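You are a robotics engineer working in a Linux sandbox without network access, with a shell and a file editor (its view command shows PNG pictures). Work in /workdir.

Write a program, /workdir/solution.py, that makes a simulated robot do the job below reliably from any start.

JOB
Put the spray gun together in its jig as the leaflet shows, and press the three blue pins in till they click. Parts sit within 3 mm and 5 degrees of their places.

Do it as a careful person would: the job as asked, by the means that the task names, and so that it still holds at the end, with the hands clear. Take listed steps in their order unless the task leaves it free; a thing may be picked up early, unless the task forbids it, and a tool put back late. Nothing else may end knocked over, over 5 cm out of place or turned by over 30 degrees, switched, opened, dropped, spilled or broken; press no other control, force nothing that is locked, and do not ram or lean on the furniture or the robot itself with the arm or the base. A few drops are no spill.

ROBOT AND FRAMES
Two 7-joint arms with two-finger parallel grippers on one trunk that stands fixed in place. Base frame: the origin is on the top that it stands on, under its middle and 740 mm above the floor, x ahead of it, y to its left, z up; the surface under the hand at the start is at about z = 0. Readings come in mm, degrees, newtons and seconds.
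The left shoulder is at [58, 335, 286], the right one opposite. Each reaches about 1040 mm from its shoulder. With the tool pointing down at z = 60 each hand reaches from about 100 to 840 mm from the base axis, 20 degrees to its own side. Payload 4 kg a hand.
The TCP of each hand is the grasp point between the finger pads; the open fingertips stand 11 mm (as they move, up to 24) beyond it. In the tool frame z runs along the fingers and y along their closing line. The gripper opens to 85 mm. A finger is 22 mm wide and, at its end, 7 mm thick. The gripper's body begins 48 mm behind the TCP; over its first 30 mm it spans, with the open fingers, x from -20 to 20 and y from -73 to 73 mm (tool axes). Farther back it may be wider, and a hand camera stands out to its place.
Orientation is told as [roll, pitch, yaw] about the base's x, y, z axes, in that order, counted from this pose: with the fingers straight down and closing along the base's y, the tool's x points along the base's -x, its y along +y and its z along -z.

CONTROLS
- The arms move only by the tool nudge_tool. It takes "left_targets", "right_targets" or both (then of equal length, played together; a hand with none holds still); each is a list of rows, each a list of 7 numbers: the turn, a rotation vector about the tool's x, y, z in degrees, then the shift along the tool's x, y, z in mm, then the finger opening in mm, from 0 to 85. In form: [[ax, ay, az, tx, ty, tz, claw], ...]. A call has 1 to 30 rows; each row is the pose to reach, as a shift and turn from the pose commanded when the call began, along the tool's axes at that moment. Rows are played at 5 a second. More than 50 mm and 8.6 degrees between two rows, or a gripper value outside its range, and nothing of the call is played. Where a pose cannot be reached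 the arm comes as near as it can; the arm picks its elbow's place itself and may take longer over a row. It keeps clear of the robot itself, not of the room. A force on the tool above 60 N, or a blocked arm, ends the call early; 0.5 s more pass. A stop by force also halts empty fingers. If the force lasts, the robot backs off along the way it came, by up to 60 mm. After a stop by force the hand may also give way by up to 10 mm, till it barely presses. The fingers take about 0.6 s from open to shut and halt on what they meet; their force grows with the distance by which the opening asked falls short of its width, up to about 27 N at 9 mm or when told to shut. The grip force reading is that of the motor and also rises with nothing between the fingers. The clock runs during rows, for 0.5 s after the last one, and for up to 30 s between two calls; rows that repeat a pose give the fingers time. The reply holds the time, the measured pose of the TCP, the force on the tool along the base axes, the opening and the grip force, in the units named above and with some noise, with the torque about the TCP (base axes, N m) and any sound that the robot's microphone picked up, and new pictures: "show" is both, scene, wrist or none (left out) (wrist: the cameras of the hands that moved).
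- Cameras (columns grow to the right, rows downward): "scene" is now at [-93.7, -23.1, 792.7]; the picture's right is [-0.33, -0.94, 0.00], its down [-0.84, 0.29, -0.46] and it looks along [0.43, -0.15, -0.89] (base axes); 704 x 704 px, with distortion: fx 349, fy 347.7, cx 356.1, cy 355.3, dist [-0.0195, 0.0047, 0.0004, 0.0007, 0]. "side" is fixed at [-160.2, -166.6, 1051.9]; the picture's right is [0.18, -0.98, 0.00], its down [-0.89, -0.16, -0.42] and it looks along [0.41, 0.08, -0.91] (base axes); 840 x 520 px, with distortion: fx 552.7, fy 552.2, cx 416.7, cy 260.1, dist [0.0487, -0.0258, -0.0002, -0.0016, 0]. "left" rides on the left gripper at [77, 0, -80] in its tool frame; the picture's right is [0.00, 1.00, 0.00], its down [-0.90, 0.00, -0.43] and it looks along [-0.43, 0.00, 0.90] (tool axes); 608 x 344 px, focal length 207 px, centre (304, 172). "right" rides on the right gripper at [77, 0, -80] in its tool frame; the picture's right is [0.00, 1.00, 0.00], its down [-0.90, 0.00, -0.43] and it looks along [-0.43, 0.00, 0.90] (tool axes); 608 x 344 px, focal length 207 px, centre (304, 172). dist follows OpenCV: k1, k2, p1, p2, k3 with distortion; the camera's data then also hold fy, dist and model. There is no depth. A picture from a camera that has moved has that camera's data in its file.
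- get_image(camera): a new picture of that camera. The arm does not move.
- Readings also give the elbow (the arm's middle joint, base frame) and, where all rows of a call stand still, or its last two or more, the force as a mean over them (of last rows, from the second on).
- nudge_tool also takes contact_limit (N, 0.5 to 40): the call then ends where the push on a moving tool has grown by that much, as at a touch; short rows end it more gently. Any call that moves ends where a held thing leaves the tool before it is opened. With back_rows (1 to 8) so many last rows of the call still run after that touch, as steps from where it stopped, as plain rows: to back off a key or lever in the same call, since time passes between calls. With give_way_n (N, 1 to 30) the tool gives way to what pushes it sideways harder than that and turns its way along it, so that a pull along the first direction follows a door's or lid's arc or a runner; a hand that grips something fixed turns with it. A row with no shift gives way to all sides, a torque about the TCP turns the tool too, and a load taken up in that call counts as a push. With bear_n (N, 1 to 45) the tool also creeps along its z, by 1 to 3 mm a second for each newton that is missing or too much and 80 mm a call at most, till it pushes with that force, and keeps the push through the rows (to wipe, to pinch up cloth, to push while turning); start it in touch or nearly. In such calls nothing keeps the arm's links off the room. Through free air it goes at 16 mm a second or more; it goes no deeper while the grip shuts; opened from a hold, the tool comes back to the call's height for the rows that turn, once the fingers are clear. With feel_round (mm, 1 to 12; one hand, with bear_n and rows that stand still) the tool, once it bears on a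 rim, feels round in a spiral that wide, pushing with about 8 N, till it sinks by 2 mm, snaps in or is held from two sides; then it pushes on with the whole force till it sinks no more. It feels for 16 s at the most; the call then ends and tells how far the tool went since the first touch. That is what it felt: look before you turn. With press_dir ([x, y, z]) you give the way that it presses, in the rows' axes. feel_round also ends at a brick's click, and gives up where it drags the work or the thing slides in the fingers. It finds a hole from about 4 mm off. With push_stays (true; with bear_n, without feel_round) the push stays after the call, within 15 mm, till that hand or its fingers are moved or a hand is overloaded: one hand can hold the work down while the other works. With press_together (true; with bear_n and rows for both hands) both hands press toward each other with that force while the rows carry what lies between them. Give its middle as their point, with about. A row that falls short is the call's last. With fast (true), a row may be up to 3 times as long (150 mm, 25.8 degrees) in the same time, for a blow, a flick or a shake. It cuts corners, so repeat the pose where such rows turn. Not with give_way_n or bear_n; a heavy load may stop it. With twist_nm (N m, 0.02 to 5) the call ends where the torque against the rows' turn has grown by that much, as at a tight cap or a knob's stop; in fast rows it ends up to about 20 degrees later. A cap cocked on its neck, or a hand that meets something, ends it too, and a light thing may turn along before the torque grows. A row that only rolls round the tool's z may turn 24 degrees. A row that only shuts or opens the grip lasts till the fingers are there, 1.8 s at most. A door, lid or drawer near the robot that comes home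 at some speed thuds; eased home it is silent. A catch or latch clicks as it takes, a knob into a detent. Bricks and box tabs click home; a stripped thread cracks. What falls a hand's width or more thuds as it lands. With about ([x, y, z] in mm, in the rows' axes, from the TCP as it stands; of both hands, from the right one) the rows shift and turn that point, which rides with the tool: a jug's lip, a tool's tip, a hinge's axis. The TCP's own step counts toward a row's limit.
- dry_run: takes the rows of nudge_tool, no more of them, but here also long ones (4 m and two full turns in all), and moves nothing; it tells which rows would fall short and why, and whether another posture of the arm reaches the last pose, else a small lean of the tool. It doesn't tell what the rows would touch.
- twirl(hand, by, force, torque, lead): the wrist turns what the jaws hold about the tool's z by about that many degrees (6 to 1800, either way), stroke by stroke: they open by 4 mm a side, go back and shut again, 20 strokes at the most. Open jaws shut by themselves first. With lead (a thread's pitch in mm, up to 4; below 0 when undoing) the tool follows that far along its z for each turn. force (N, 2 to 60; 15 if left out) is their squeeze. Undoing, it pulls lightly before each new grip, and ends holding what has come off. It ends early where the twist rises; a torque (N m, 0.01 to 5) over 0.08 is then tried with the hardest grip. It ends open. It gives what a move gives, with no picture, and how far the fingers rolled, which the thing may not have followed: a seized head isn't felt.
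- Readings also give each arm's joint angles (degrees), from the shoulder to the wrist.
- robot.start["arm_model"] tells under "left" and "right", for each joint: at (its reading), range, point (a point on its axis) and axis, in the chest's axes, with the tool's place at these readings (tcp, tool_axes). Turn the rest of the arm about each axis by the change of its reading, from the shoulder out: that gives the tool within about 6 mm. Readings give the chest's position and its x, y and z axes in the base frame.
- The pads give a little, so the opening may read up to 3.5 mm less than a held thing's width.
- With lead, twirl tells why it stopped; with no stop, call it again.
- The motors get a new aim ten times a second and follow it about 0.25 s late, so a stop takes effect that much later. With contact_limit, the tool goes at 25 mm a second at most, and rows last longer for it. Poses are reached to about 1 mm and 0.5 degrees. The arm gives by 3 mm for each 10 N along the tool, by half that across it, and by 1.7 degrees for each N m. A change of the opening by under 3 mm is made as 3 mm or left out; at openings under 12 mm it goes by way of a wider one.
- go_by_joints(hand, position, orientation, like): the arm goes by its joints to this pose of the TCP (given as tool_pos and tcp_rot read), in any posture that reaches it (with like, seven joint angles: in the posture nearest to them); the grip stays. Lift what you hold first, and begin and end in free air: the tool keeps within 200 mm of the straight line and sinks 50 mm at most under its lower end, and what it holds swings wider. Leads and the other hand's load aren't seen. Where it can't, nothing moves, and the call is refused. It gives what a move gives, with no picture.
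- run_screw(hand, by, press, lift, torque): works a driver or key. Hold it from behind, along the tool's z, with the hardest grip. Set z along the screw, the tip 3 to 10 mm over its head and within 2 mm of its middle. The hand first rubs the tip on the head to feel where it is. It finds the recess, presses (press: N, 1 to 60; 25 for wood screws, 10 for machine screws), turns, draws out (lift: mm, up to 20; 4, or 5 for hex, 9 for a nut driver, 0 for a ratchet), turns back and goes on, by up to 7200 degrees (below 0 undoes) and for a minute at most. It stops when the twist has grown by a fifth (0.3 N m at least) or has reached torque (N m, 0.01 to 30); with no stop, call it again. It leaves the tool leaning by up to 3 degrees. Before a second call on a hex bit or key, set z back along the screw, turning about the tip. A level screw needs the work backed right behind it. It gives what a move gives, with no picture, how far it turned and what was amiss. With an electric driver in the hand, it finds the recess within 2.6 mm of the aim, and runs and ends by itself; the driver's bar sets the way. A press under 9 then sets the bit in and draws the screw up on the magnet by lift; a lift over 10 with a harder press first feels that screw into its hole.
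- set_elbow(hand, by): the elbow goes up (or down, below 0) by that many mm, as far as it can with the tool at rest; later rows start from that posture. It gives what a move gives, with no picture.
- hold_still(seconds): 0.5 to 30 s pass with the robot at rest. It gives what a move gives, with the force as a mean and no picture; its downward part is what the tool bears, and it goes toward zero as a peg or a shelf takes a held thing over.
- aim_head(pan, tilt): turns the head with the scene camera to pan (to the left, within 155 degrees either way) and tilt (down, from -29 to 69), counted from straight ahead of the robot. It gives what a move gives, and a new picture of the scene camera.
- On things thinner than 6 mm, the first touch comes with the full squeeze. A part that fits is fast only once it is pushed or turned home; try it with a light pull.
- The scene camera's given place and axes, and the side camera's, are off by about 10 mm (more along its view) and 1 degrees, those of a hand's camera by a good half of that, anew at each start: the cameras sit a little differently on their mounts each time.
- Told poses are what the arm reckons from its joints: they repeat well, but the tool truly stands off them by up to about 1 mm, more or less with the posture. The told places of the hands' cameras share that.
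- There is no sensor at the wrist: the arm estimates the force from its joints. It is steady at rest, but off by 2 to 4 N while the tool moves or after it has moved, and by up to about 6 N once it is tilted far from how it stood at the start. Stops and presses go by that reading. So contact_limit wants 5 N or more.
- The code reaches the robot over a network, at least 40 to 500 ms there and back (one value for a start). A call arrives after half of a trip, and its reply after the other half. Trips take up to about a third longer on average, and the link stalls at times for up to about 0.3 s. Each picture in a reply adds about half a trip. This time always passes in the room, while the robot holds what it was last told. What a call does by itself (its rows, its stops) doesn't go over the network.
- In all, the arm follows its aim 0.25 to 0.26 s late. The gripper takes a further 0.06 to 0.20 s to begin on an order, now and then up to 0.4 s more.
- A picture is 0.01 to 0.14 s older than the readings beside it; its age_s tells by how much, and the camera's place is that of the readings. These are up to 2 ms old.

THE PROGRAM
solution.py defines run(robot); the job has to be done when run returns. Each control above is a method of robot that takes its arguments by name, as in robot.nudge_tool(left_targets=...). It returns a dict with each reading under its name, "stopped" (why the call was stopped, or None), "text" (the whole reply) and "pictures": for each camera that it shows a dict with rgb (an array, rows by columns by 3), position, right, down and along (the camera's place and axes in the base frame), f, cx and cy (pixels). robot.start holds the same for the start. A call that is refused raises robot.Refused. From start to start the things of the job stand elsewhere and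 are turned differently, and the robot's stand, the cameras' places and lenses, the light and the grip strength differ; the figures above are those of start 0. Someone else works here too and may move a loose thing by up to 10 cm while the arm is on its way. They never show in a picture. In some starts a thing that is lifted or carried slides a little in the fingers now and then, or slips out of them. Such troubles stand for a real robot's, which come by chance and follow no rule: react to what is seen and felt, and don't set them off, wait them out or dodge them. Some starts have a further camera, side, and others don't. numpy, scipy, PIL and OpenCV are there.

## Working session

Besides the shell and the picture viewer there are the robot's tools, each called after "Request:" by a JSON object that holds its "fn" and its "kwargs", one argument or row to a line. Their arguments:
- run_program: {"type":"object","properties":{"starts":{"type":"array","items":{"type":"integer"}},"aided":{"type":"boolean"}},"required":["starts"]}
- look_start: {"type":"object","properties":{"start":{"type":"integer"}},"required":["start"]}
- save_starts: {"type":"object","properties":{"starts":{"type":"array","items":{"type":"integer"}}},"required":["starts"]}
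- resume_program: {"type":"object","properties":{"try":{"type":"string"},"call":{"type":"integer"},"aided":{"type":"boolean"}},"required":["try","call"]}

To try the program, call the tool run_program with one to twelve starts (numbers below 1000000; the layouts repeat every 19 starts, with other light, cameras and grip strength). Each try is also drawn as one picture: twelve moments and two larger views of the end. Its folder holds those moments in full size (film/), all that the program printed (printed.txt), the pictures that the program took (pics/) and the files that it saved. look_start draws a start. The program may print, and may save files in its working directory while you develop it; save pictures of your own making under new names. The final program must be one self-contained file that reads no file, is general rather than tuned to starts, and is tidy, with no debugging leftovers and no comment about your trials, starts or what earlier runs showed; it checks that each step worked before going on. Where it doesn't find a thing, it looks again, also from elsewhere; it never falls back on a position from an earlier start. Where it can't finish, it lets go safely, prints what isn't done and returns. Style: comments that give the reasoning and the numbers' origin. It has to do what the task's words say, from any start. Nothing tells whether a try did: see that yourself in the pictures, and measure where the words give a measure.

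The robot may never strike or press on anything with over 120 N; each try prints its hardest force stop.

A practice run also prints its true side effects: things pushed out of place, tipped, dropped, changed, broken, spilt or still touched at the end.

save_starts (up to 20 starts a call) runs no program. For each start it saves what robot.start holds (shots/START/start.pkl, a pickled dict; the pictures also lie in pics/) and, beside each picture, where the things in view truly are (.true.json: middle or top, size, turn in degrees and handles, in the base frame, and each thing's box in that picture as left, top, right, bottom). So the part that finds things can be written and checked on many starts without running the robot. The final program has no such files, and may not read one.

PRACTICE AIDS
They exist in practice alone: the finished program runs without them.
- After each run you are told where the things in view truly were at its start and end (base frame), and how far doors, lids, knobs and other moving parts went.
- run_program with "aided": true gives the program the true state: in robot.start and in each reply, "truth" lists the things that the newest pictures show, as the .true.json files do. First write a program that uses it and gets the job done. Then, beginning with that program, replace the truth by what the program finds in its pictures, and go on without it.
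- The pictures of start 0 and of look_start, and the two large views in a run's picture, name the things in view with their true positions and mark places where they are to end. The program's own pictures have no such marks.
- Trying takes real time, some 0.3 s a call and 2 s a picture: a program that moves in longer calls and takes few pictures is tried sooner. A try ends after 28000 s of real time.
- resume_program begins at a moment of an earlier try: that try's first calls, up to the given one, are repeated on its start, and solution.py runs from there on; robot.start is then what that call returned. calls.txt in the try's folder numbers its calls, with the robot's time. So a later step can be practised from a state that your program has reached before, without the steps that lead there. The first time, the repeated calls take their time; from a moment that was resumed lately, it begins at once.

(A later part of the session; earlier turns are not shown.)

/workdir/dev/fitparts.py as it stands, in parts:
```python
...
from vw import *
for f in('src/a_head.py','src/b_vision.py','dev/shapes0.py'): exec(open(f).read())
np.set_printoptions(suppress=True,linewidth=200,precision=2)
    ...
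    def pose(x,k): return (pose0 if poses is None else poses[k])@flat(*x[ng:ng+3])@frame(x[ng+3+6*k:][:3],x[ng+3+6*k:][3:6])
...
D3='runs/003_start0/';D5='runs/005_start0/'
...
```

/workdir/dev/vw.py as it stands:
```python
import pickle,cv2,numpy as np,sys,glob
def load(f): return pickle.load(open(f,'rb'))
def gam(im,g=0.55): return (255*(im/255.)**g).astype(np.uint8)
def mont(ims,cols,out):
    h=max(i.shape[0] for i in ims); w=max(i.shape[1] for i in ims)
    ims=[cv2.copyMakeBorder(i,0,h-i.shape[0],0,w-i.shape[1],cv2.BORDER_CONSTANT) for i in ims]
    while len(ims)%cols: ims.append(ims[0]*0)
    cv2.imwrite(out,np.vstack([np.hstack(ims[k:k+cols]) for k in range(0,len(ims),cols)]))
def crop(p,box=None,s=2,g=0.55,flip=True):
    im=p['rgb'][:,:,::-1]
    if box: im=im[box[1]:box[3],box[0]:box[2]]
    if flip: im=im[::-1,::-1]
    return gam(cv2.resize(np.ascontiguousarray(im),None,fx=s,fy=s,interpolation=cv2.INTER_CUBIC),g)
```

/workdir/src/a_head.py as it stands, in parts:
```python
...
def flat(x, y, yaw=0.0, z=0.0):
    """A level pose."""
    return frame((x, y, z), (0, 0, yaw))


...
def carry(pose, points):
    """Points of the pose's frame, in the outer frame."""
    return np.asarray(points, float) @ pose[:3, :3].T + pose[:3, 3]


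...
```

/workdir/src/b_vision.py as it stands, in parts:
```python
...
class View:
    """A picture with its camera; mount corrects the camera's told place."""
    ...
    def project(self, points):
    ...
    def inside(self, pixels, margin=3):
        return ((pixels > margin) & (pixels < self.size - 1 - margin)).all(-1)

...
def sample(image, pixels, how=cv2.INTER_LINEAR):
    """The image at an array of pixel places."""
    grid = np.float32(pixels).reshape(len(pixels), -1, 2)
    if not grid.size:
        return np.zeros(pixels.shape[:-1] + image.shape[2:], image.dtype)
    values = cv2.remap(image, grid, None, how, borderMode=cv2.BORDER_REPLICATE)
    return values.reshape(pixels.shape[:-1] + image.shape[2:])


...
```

View /workdir/start0/pics/000_scene.png

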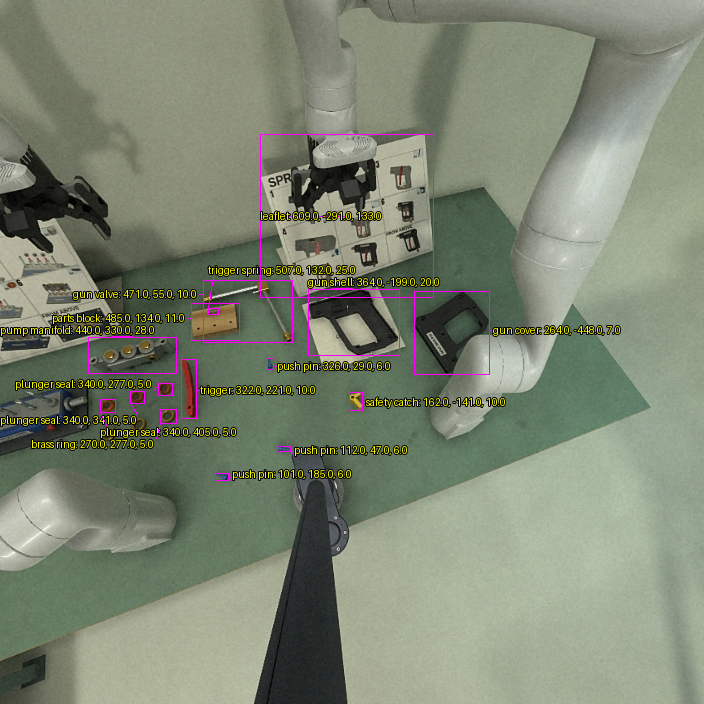

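```bash
cd /workdir; cat > /tmp/v.py <<'E'
import sys; sys.path.insert(0,'dev')
from vw import *
ims=[crop(load(f'runs/002_start0/leaf_{i}{j}.pkl'),(154,20,454,220),2,0.8) for i in range(3) for j in range(3)]
mont(ims,3,'tmp/a.png')
ims=[crop(load(f'runs/003_start0/shell_0{i}.pkl'),None,1.5,0.55) for i in range(4)]
mont(ims,2,'tmp/b.png')
E
python3 /tmp/v.py
```

```text
(no output)
```

View /workdir/tmp/a.png

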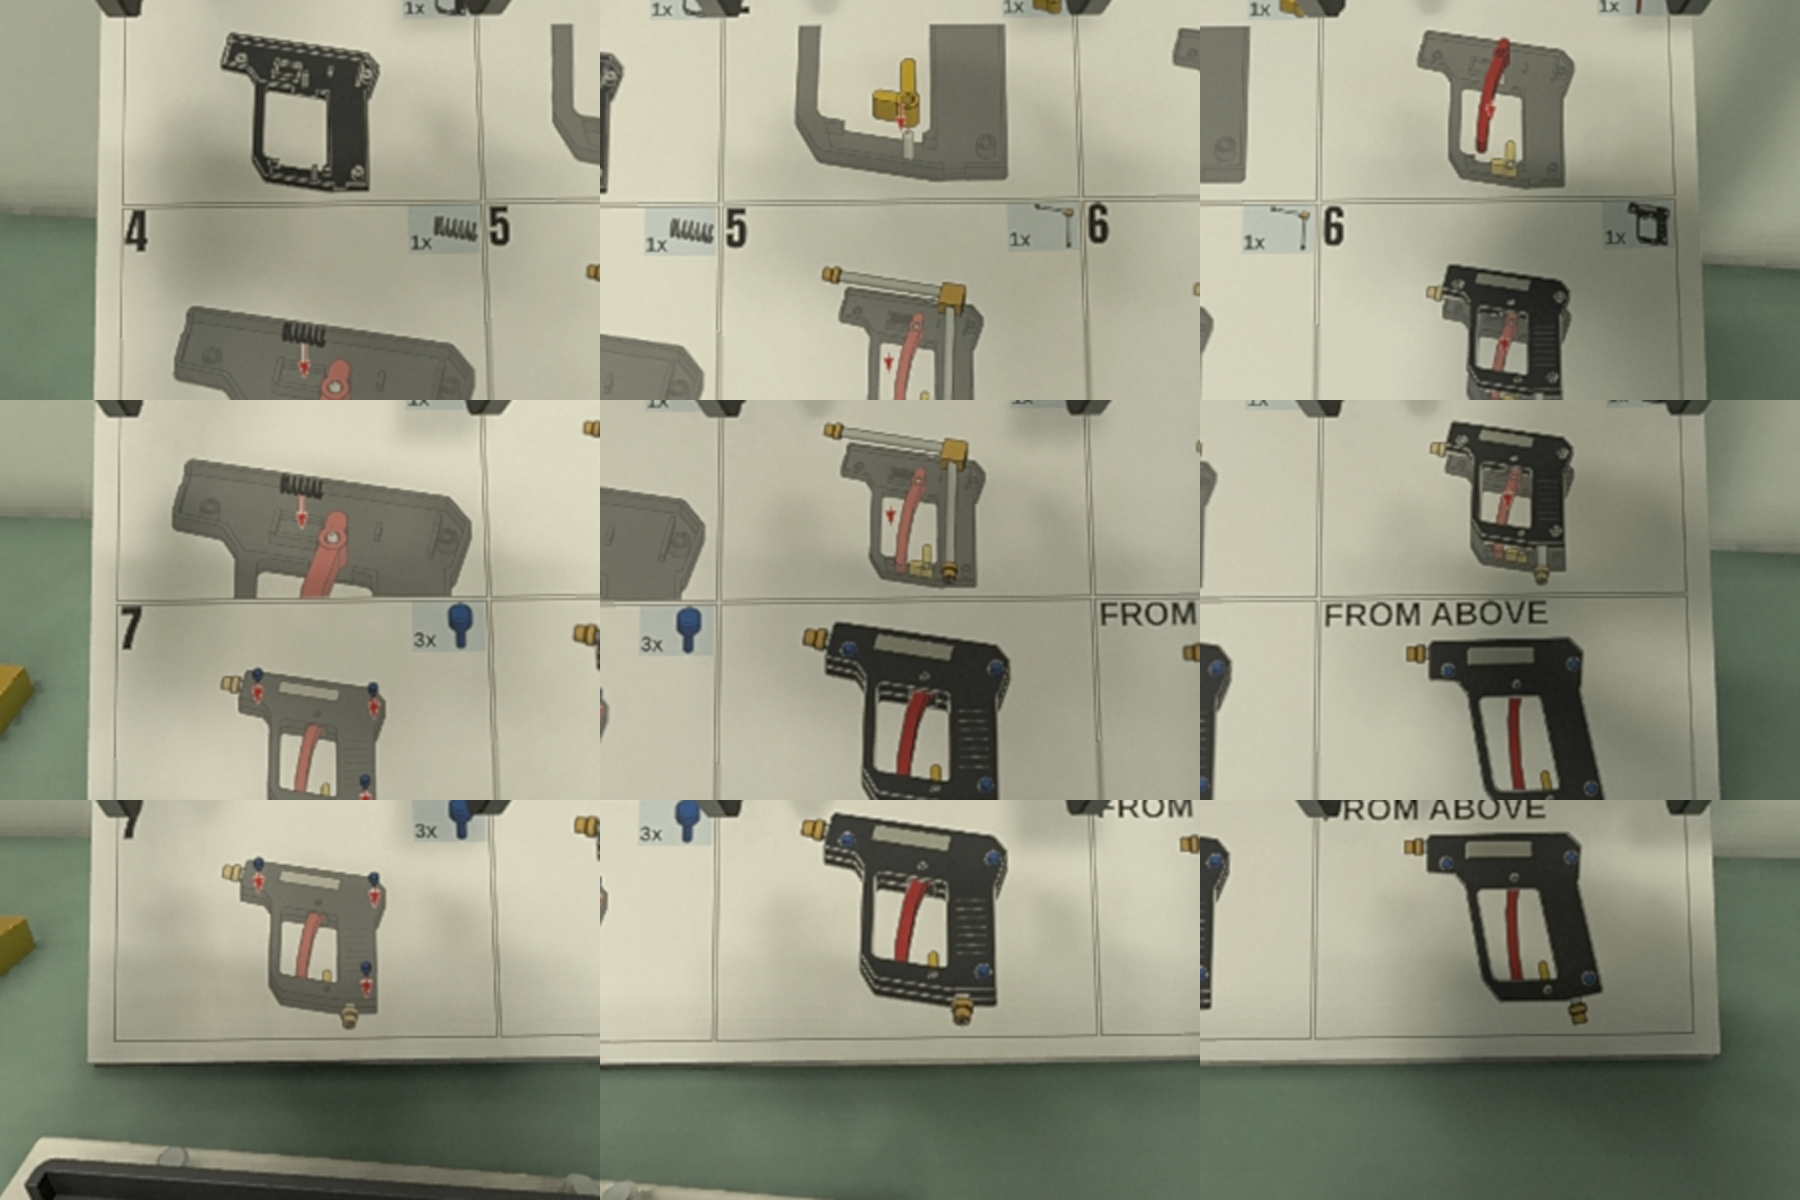

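View /workdir/tmp/b.png

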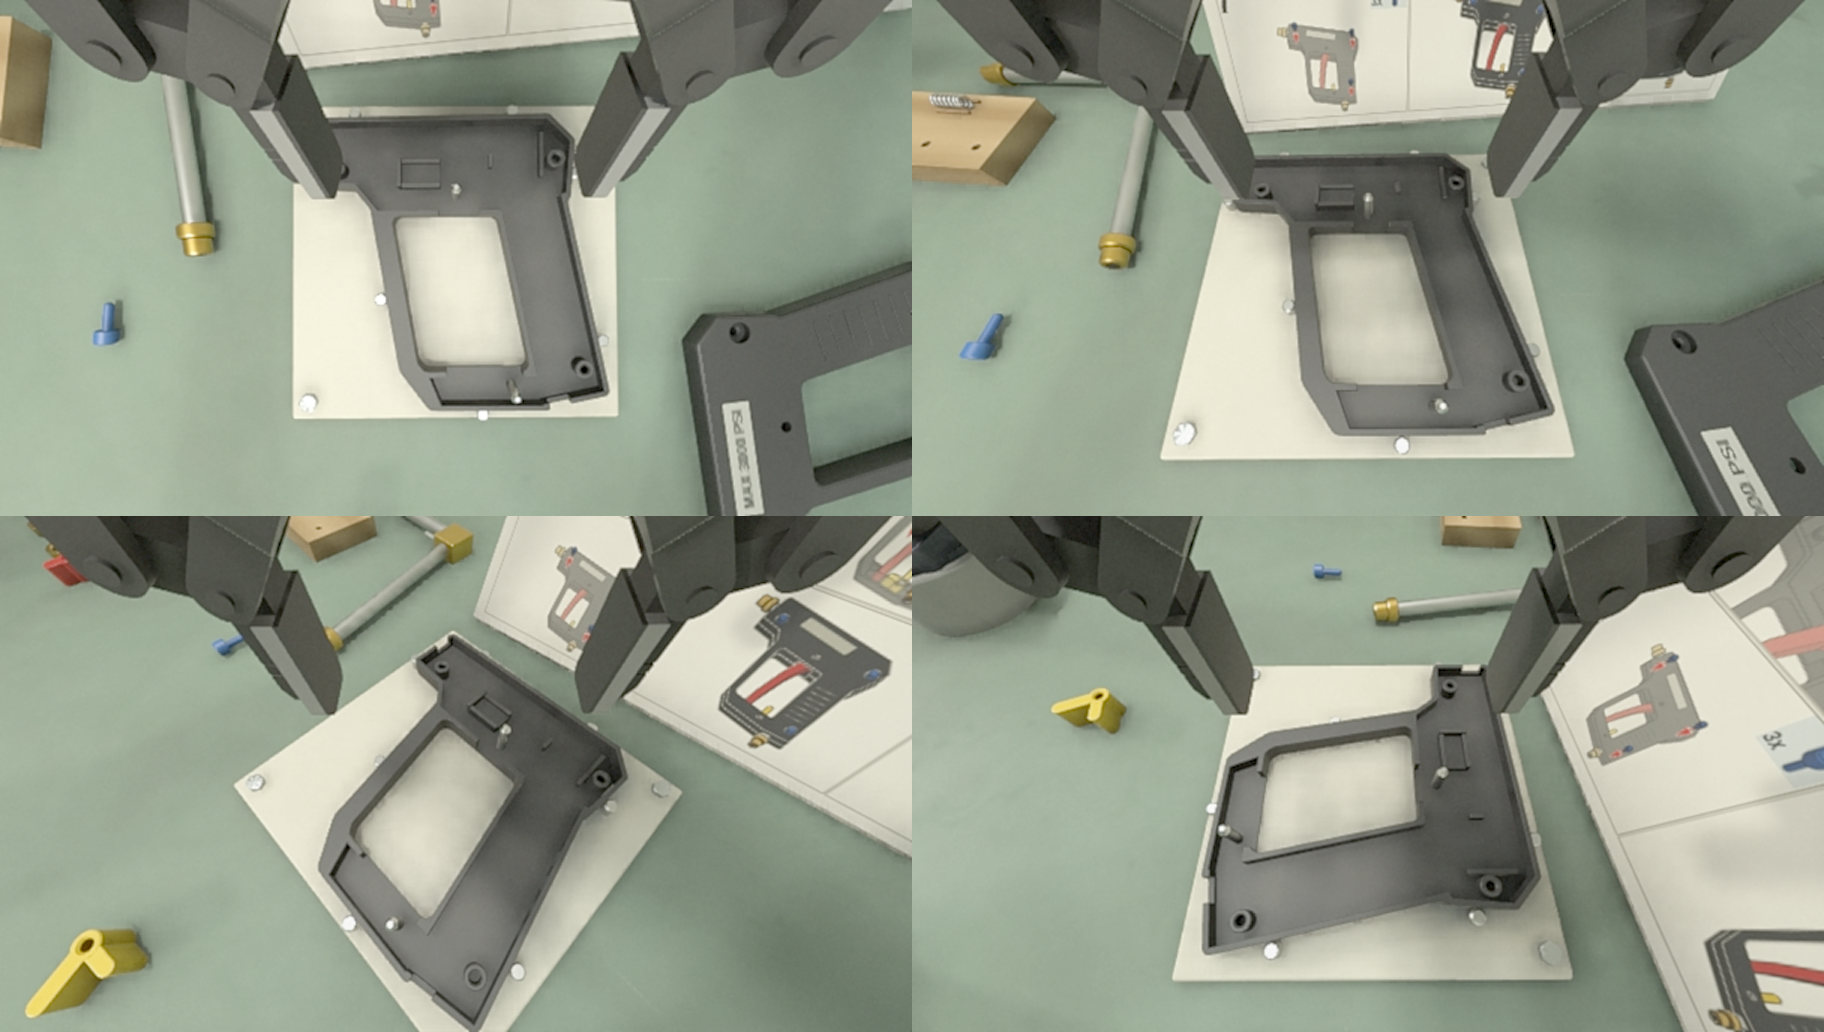

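```bash
cd /workdir; python3 - <<'E'
s=open('src/b_vision.py').read()
s=s.replace('''    grid = np.float32(pixels).reshape(len(pixels), -1, 2)
    if not grid.size:
        return np.zeros(pixels.shape[:-1] + image.shape[2:], image.dtype)
''','''    if not pixels.size:
        return np.zeros(pixels.shape[:-1] + image.shape[2:], image.dtype)
    grid = np.float32(pixels).reshape(len(pixels), -1, 2)
''')
open('src/b_vision.py','w').write(s)
E
time python3 dev/fit2.py
```

```text
[[-92.9, 89.0], [-92.5, 47.5], [-62.6, 45.1], [-51.9, 32.2], [-34.2, -67.1], [-15.6, -91.5], [51.9, -91.5], [95.1, -82.3], [71.4, 30.4], [75.0, 75.1], [59.0, 91.2]]
[[-39.2, 28.3], [26.8, 28.3], [46.5, -67.6], [-22.2, -67.6]]
[ 1.11  0.38 -1.19 -0.    0.03 -0.29] [442] [0.3506787330316742]
[ 0.49  0.1  -0.8  -0.06  0.05 -0.5 ] [435] [0.30344827586206896]
[ 0.08 -0.49 -1.02  0.04  0.06 -0.42] [433] [0.3810623556581986]
[ 0.45  0.75 -2.26 -0.03  0.12 -0.24] [436] [0.43119266055045874]
[ 1.48  1.49 -1.61  0.05  0.39 -0.18] [433] [0.4226327944572748]
g [ 1.15 42.69  3.38] pose [-0. -0.  0.] med 0.283 75
g [ 35.66 -79.51   2.91] pose [ 0. -0. -0.] med 0.346 37
g [-73.36  58.7    6.93] pose [-0. -0.  0.] med 0.609 140
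g [63.89 64.12  6.73] pose [ 0.  0. -0.] med 0.166 115
g [ 79.55 -67.37   6.64] pose [ 0. -0. -0.] med 0.468 133
g [-50.71  20.55  64.66  81.28] pose [-0. -0.  0.] med 0.102 679
g [-72.77  57.86   2.69] pose [-0. -0.  0.] med 0.282 272
g [62.95 62.95  2.63] pose [-0. -0.  0.] med 0.222 251
g [ 79.02 -66.91   2.87] pose [ 0. -0.  0.] med 0.337 293
g [ 1.28 42.24  2.78 30.59  1.44] pose [ 0.  0. -0.] med 0.257 260
g [ 35.2  -78.9    2.7   30.24   1.53] pose [ 0. -0. -0.] med 0.402 266
cam in tool [[  0.    -0.9   -0.43  77.53]
 [  1.     0.     0.    -1.22]
 [  0.    -0.43   0.9  -80.43]
 [  0.     0.     0.     1.  ]]
g [-0.25 11.01 -0.42 42.38  7.47 10.35] pose [-0. -0. -0.] med 0.694 2019
g [-0.   11.   -0.32 30.02  6.36 17.67] pose [-0. -0. -0.] med 0.188 62
g [-0.   11.   -0.31 20.17  6.17 21.77] pose [-0. -0. -0.] med 0.137 59
g [-0.   11.   -0.38 10.12  6.35 22.53] pose [-0. -0.  0.] med 0.08 55
g [ 0.   11.   -0.38  5.29  6.21 26.81] pose [ 0. -0.  0.] med 0.174 74
g [ 0.   11.    0.35 -0.35  6.65 26.73] pose [0. 0. 0.] med 0.029 17
real	0m4.082s
user	0m4.038s
sys	0m0.380s
```

```bash
cd /workdir; cat > /tmp/v.py <<'E'
import sys,json; sys.path.insert(0,'dev')
from vw import *
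np.set_printoptions(suppress=True,linewidth=200,precision=1)
s=load('shots/0/start.pkl'); print(list(s.keys())); print(s['arm_model']['right'])
for n in range(19):
    s=load(f'shots/{n}/start.pkl')
    print(n,s['chest position'],np.array(s['chest axes']).ravel()[[0,1,2]],s['left_tool_pos'],s['right_tool_pos'],s['head pan, tilt'],np.round(s['right_joint angles']),np.round(s['left_joint angles']),list(s['pictures']))
E
python3 /tmp/v.py; tail -5 runs/005_start0/calls.txt | cut -c1-300
```

```text
['stopped', 'text', 'time_s', 'left_tool_pos', 'left_tcp_rot', 'left_force', 'left_ft_torque', 'left_finger_gap', 'left_grasp_force', 'left_joint angles', 'left_elbow', 'right_tool_pos', 'right_tcp_rot', 'right_force', 'right_ft_torque', 'right_finger_gap', 'right_grasp_force', 'right_joint angles', 'right_elbow', 'chest position', 'chest axes', 'head pan, tilt', 'pictures', 'arm_model']
{'at': [-18.79, 19.35, -56.27, 88.88, 16.11, 80.34, 141.27], 'range': [[-175.0, 175.0], [-126.0, 126.0], [-175.0, 175.0], [2.0, 145.0], [-175.0, 175.0], [-117.0, 117.0], [-175.0, 175.0]], 'point': [[60.0, -330.0, -128.3], [58.3, -335.1, 0.0], [122.2, -363.6, 198.5], [184.6, -381.1, 398.8], [341.5, -247.6, 366.0], [422.9, -182.2, 348.5], [422.9, -181.5, 181.1]], 'axis': [[0.0, 0.0, 1.0], [0.322, 0.9467, 0.0], [-0.3138, 0.1067, -0.9435], [-0.5641, 0.7784, 0.2756], [-0.7698, -0.6165, 0.1655], [-0.6248, 0.7808, 0.002], [-0.0006, -0.0031, 1.0]], 'slides': [False, False, False, False, False, False, False], 'tcp': [423.0, -181.1, 39.0], 'tool_axes': [[-1.0, 0.0011, -0.0006], [0.0011, 1.0, 0.0031], [0.0006, 0.0031, -1.0]]}
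0 [-0.1, -0.1, 285.8] [1. 0. 0.] [478.9, 257.0, 342.5] [422.9, -180.9, 324.7] [-19.2, 62.8] [-19.  19. -56.  89.  16.  80. 141.] [-23.  22. -48.  80.  16.  85. 155.] ['scene', 'right', 'left', 'side']
1 [0.1, -0.0, 285.7] [ 1. -0.  0.] [430.9, 161.8, 311.9] [486.5, -242.7, 278.9] [-24.7, 56.6] [-26.  30. -60.  88.  26.  78. 144.] [-17.  24. -61.  88.  21.  80. 134.] ['scene', 'right', 'left', 'side']
2 [0.0, 0.2, 285.6] [ 1. -0.  0.] [401.9, 224.8, 301.9] [445.0, -114.2, 314.0] [-17.9, 68.8] [  7.  22. -33.  82.  12.  80. 140.] [-40.  30. -86.  98.  30.  81. 130.] ['scene', 'right', 'left', 'side']
3 [0.0, -0.0, 285.8] [ 1. -0.  0.] [474.0, 264.1, 255.9] [494.1, -227.0, 289.8] [-27.0, 57.5] [-25.  33. -65.  84.  30.  82. 139.] [-31.  30. -60.  93.  27.  73. 145.] ['scene', 'right', 'left', 'side']
4 [-0.1, -0.0, 285.7] [ 1. -0.  0.] [453.7, 433.2, 274.2] [451.3, -89.3, 301.4] [-19.0, 68.8] [ 12.  24. -30.  80.  12.  79. 138.] [  33.   25.   70.   96.  -25.   76. -138.] ['scene', 'right', 'left', 'side']
5 [0.1, -0.1, 285.8] [1. 0. 0.] [490.6, 233.6, 255.3] [435.9, -146.3, 349.0] [-19.2, 68.8] [ -3.  19. -42.  81.  13.  85. 142.] [ -7.  24. -29.  90.  12.  70. 157.] ['scene', 'right', 'left', 'side']
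6 [0.1, 0.2, 285.9] [ 1. -0.  0.] [465.1, 283.3, 244.9] [436.4, -146.1, 296.0] [-12.9, 68.8] [ -1.  20. -37.  89.  12.  75. 142.] [-39.  34. -71.  97.  34.  74. 140.] ['scene', 'right', 'left', 'side']
7 [0.2, -0.1, 286.0] [ 1. -0.  0.] [492.3, 228.0, 242.1] [445.7, -113.4, 293.1] [-23.8, 65.3] [  7.  23. -33.  85.  13.  76. 139.] [-20.  31. -52.  90.  25.  71. 144.] ['scene', 'right', 'left', 'side']
8 [-0.0, 0.0, 285.8] [ 1. -0.  0.] [467.2, 278.3, 325.4] [429.2, -165.1, 269.5] [-12.8, 58.9] [ -8.  21. -44.  95.  15.  71. 141.] [-36.  27. -67.  86.  25.  84. 149.] ['scene', 'right', 'left', 'side']
9 [0.1, 0.1, 285.7] [1. 0. 0.] [441.1, 131.2, 331.8] [508.8, -293.8, 297.8] [-29.2, 68.8] [-33.  32. -63.  82.  29.  83. 150.] [  7.  19. -30.  82.   9.  82. 144.] ['scene', 'right', 'left', 'side']
10 [0.1, 0.1, 285.6] [ 1. -0.  0.] [507.1, 369.6, 279.8] [368.0, -77.9, 340.0] [-22.7, 66.3] [ 27.  13. -16.  86.   4.  81. 137.] [  33.   28.   60.   88.  -24.   78. -151.] ['scene', 'right', 'left', 'side']
11 [0.0, -0.1, 285.9] [ 1. -0.  0.] [476.0, 550.0, 270.6] [373.9, 41.0, 333.2] [-22.5, 68.1] [ 52.  24.   4.  71.  -2.  85. 132.] [  -5.   26.   35.   84.  -15.   75. -138.] ['scene', 'right', 'left', 'side']
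12 [0.0, -0.0, 285.8] [1. 0. 0.] [437.2, 144.4, 308.1] [493.7, -226.7, 252.4] [8.8, 58.4] [ -4.  24. -25.  90.  11.  69. 157.] [ -0.  20. -37.  87.  12.  78. 142.] ['scene', 'right', 'left', 'side']
13 [-0.1, 0.1, 285.8] [1. 0. 0.] [462.5, 285.2, 275.9] [445.2, -115.4, 292.7] [-25.1, 68.0] [  5.  23. -35.  85.  13.  76. 138.] [-40.  31. -72.  93.  30.  78. 144.] ['scene', 'right', 'left', 'side']
14 [0.1, 0.2, 285.9] [ 1. -0.  0.] [458.7, 290.5, 260.5] [437.2, -143.7, 301.1] [-26.2, 63.2] [ -1.  20. -38.  88.  12.  76. 142.] [-42.  34. -76.  96.  34.  77. 140.] ['scene', 'right', 'left', 'side']
15 [0.1, -0.1, 285.6] [ 1. -0.  0.] [429.3, 163.7, 273.7] [476.0, -262.8, 296.4] [-28.1, 63.4] [-36.  37. -79.  88.  36.  85. 136.] [ -9.  21. -46.  94.  16.  72. 140.] ['scene', 'right', 'left', 'side']
16 [0.1, -0.1, 286.0] [ 1. -0.  0.] [449.2, 97.6, 267.8] [425.7, -337.9, 281.6] [-17.6, 60.5] [121. -44.  79. 102.  43.  89. 133.] [ 10.  25. -30.  86.  13.  73. 138.] ['scene', 'right', 'left', 'side']
17 [0.1, 0.0, 285.6] [ 1. -0.  0.] [417.1, 194.2, 287.5] [440.1, -132.2, 335.4] [-20.1, 62.9] [  1.  20. -38.  81.  12.  83. 141.] [-26.  23. -65.  96.  21.  75. 137.] ['scene', 'right', 'left', 'side']
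18 [0.1, -0.1, 285.7] [ 1. -0.  0.] [455.2, 66.0, 280.3] [429.9, -333.1, 301.6] [-29.3, 58.8] [121. -41.  80.  99.  40.  90. 135.] [ 21.  26. -20.  80.   9.  76. 139.] ['scene', 'right', 'left', 'side']
112 175.8 s nudge_tool
113 177.3 s nudge_tool
114 178.1 s nudge_tool
115 178.9 s nudge_tool
116 180.5 s hold_still
```

```bash
cd /workdir; cat > /tmp/v2.py <<'E'
import sys,json; sys.path.insert(0,'dev')
from vw import *
ims=[cv2.resize(load(f'shots/{n}/start.pkl')['pictures']['scene']['rgb'][:,:,::-1],(380,380),interpolation=cv2.INTER_AREA) for n in range(19)]
mont(ims,5,'tmp/a.png')
E
python3 /tmp/v2.py
```

```text
(no output)
```

View /workdir/tmp/a.png

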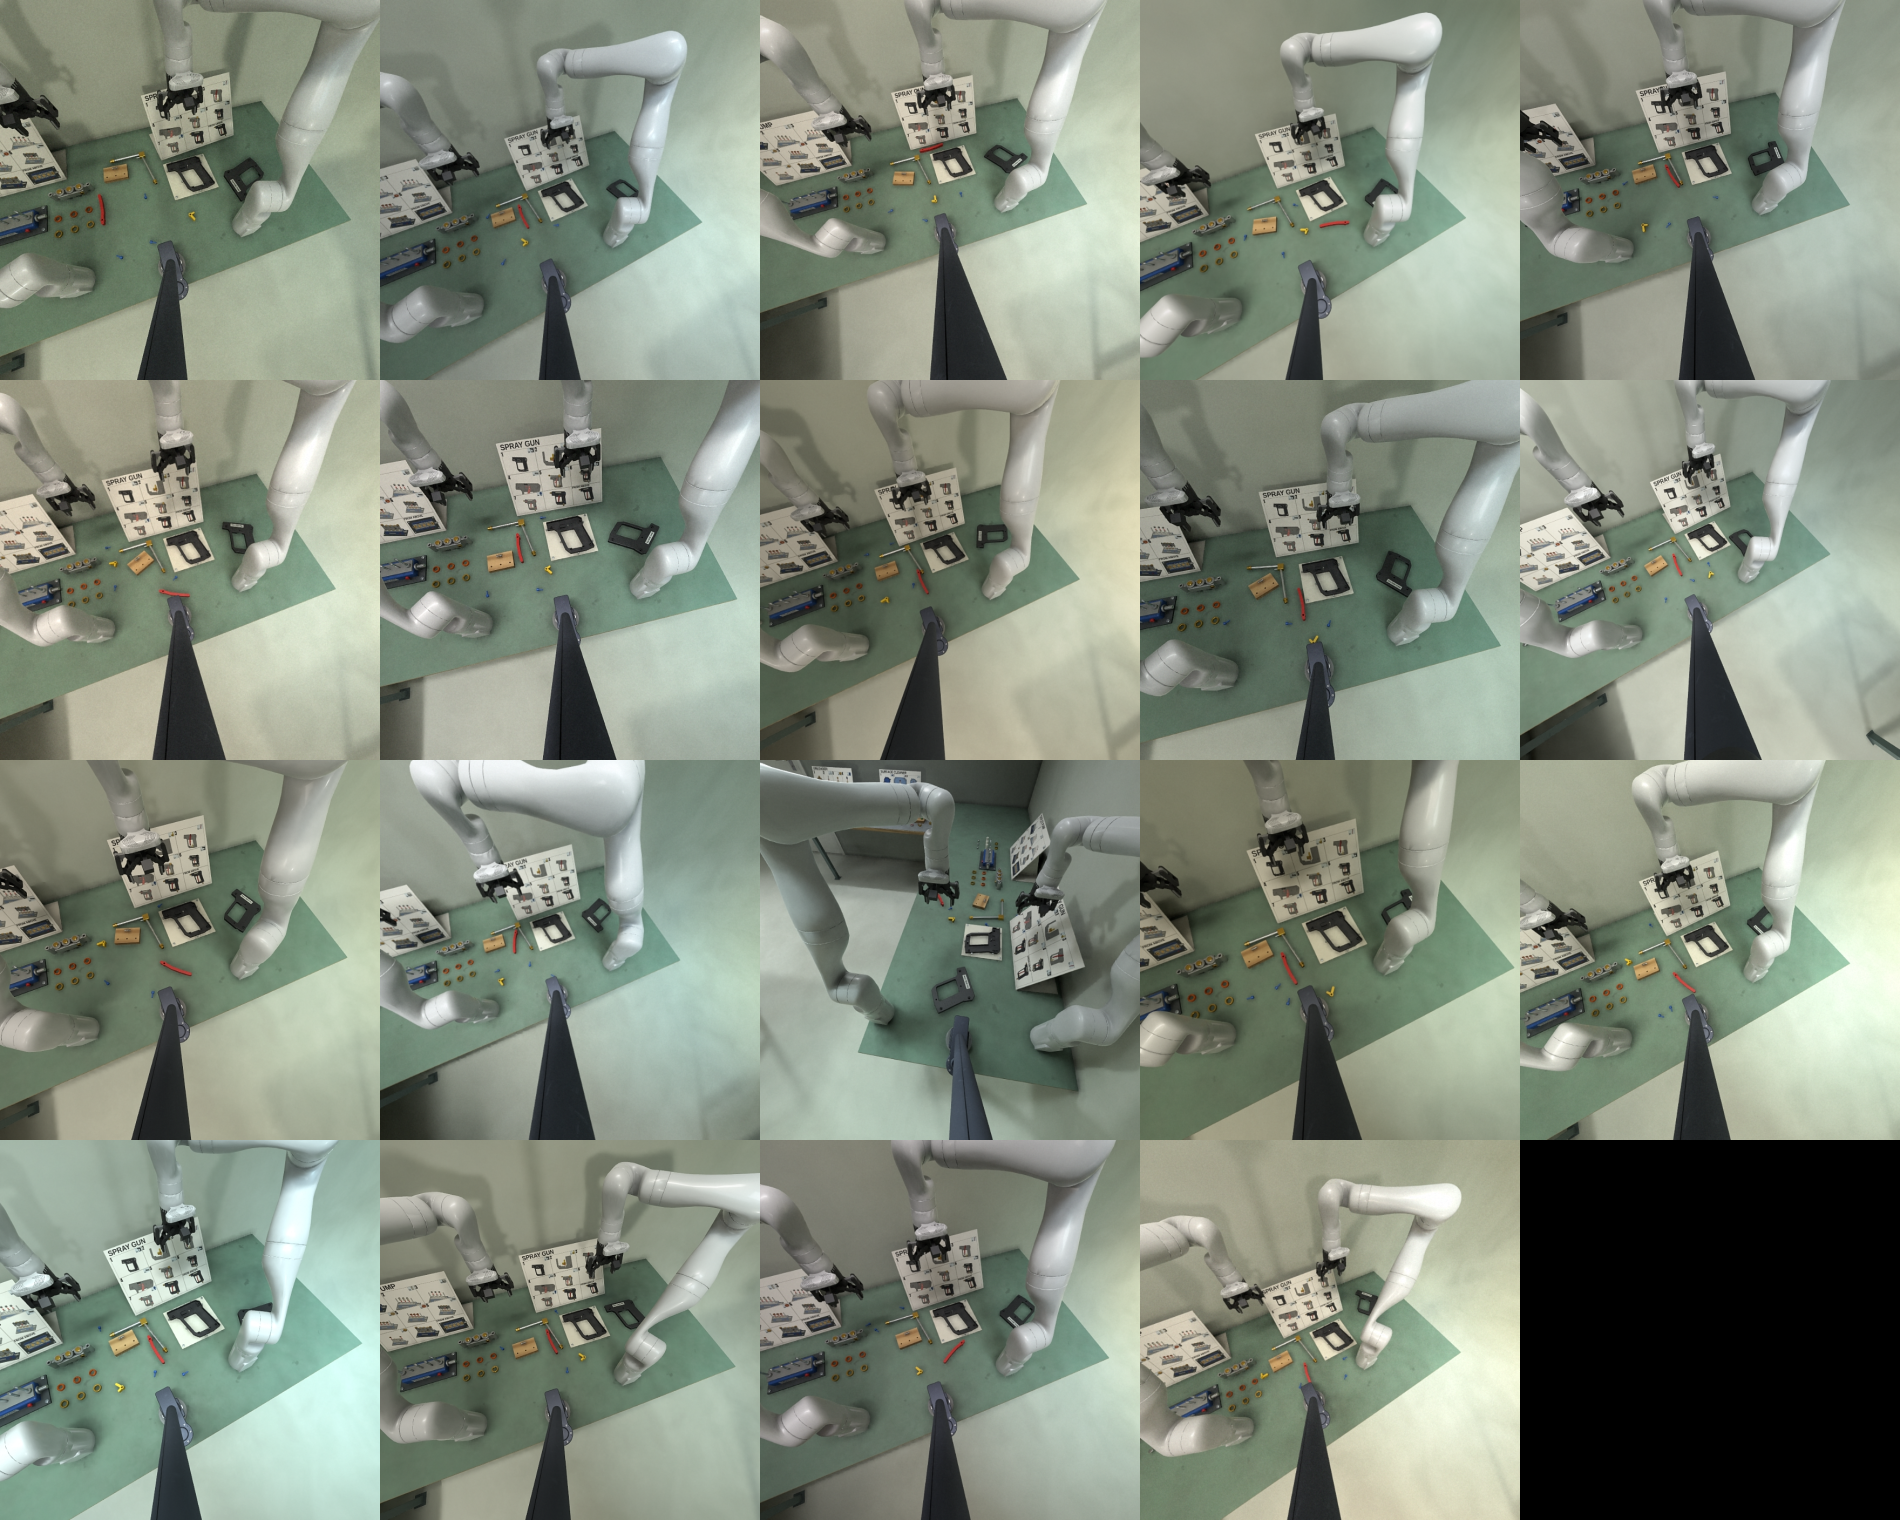

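```bash
cd /workdir; cat > /tmp/v.py <<'E'
import sys,json; sys.path.insert(0,'dev')
from fitparts import *
np.set_printoptions(suppress=True,linewidth=220,precision=2)
# bench colour per camera and start, from geometry alone
for n in range(19):
    s=load(f'shots/{n}/start.pkl'); out=[]
    for c in('scene','right','left'):
        v=View(s['pictures'][c]); X,Y=np.meshgrid(np.arange(100,520,8.),np.arange(-300,300,8.)); P=np.c_[X.ravel(),Y.ravel(),0*X.ravel()]
        p=v.project(P); ok=v.inside(p)&((P-v.pose[:3,3])@v.pose[:3,2]>0); col=sample(v.rgb,p[ok]); g=np.log(col[:,1]+3)-np.log(col[:,[0,2]]+3).mean(1)
        col=col[g>np.percentile(g,50)]; m=np.median(col,0); out.append(f'{m.round()} {m[[0,2]]/m[1]}')
    print(n,*out)
for f in sorted(glob.glob(D3+'sh*pkl'))[::3]:
    v=View(load(f)); P=carry(flat(364,-199,-90),[[-70,-30,6],[0,-20,6],[55,0,10],[-130,-30,0]]); p=v.project(P)
    print(f[-12:],sample(cv2.blur(v.rgb,(5,5)),p).round().tolist(),v.inside(p))
E
python3 /tmp/v.py
```

```text
0 [ 94. 114.  90.] [0.82 0.79] [107. 126.  99.] [0.85 0.79] [108. 129. 105.] [0.84 0.81]
1 [ 87. 105.  91.] [0.82 0.86] [82. 97. 83.] [0.85 0.85] [75. 94. 81.] [0.8  0.86]
2 [107. 124. 101.] [0.86 0.82] [104. 124. 103.] [0.84 0.83] [121. 142. 115.] [0.86 0.82]
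3 [110. 130. 108.] [0.84 0.83] [115. 135. 111.] [0.85 0.82] [120. 143. 117.] [0.84 0.82]
4 [ 90. 107.  90.] [0.84 0.84] [ 89. 108.  91.] [0.83 0.84] [ 96. 115.  94.] [0.84 0.82]
5 [109. 125. 102.] [0.87 0.81] [ 99. 127. 110.] [0.78 0.87] [ 96. 110.  90.] [0.87 0.83]
6 [107. 129. 111.] [0.83 0.86] [106. 126. 110.] [0.84 0.87] [ 93. 118. 105.] [0.78 0.89]
7 [80. 93. 75.] [0.86 0.81] [ 90. 108.  90.] [0.83 0.83] [ 91. 115.  98.] [0.8  0.85]
8 [80. 99. 84.] [0.81 0.84] [ 87. 104.  88.] [0.83 0.84] [ 92. 109.  92.] [0.84 0.84]
9 [116. 137. 115.] [0.85 0.84] [133. 152. 123.] [0.88 0.81] [149. 168. 142.] [0.88 0.84]
10 [ 93. 108.  87.] [0.86 0.81] [104. 122. 102.] [0.86 0.84] [ 98. 111.  92.] [0.88 0.82]
11 [107. 131. 112.] [0.82 0.86] [104. 128. 108.] [0.81 0.84] [101. 121. 104.] [0.83 0.86]
12 [ 85. 107.  94.] [0.8  0.87] [111. 137. 120.] [0.81 0.87] [ 87. 107.  90.] [0.81 0.84]
13 [ 88. 103.  80.] [0.86 0.78] [ 98. 118.  96.] [0.84 0.81] [81. 96. 75.] [0.84 0.79]
14 [115. 138. 112.] [0.84 0.82] [116. 141. 119.] [0.82 0.84] [125. 151. 127.] [0.83 0.84]
15 [113. 146. 126.] [0.77 0.86] [101. 122. 100.] [0.83 0.82] [ 95. 116.  96.] [0.81 0.83]
16 [ 88. 104.  85.] [0.85 0.82] [ 89. 107.  83.] [0.83 0.78] [80. 98. 84.] [0.82 0.86]
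17 [ 92. 107.  93.] [0.86 0.87] [107. 123. 105.] [0.87 0.86] [107. 126. 110.] [0.85 0.87]
18 [103. 119.  96.] [0.87 0.81] [110. 126. 102.] [0.88 0.81] [106. 123. 102.] [0.86 0.83]
0/sh0_00.pkl [[207.0, 203.0, 173.0], [196.0, 193.0, 164.0], [53.0, 53.0, 48.0], [99.0, 115.0, 91.0]] [ True  True  True  True]
0/sh1_01.pkl [[240.0, 236.0, 202.0], [230.0, 227.0, 193.0], [68.0, 68.0, 62.0], [116.0, 135.0, 107.0]] [ True  True  True  True]
0/sh3_00.pkl [[224.0, 220.0, 186.0], [180.0, 178.0, 149.0], [42.0, 42.0, 37.0], [107.0, 125.0, 98.0]] [ True  True  True  True]
0/sh4_01.pkl [[197.0, 193.0, 161.0], [130.0, 128.0, 103.0], [38.0, 38.0, 32.0], [104.0, 122.0, 96.0]] [ True  True  True  True]
0/sh6_00.pkl [[222.0, 219.0, 186.0], [216.0, 213.0, 182.0], [78.0, 78.0, 72.0], [106.0, 124.0, 98.0]] [ True  True  True  True]
shell_01.pkl [[222.0, 218.0, 184.0], [168.0, 166.0, 139.0], [46.0, 47.0, 42.0], [106.0, 124.0, 97.0]] [ True  True  True  True]
shell_04.pkl [[202.0, 198.0, 167.0], [211.0, 208.0, 176.0], [73.0, 73.0, 67.0], [108.0, 126.0, 100.0]] [ True  True  True  True]
shell_07.pkl [[221.0, 218.0, 186.0], [216.0, 213.0, 182.0], [57.0, 57.0, 51.0], [104.0, 121.0, 96.0]] [ True  True  True  True]
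```

```bash
cd /workdir; cat > /tmp/v.py <<'E'
import sys,json; sys.path.insert(0,'dev')
from fitparts import *
def gains(v):
    X,Y=np.meshgrid(np.arange(100,520,8.),np.arange(-300,300,8.)); P=np.c_[X.ravel(),Y.ravel(),0*X.ravel()]
    p=v.project(P); ok=v.inside(p)&((P-v.pose[:3,3])@v.pose[:3,2]>0); col=sample(cv2.blur(v.rgb,(5,5)),p[ok]); g=np.log(col[:,1]+3)-np.log(col[:,[0,2]]+3).mean(1)
    col=col[g>0.12]; return np.array([100,120,100])/np.median(col,0),len(col)
ims=[]
for n in (0,7,9,12,15,18):
    s=load(f'shots/{n}/start.pkl'); v=View(s['pictures']['scene']); g,k=gains(v); rgb=v.rgb*g
    X,Y=np.meshgrid(np.arange(900,-150,-2.),np.arange(700,-700,-2.),indexing='ij'); p=v.project(np.dstack([X,Y,0*X]))
    o=sample(np.float32(rgb),p)*v.inside(p)[...,None]; L=np.log(o+6); u=L[...,0]-L[...,1]+.172; w=L[...,2]-L[...,1]+.172
    ims.append(np.uint8(np.clip(o[...,::-1],0,255))); 
    ims.append(np.uint8(np.clip(np.dstack([128+600*w,0*u+128,128+600*u]),0,255)))
mont([cv2.resize(i,None,fx=.7,fy=.7,interpolation=cv2.INTER_AREA) for i in ims],4,'tmp/a.png')
E
python3 /tmp/v.py
```

```text
(no output)
```

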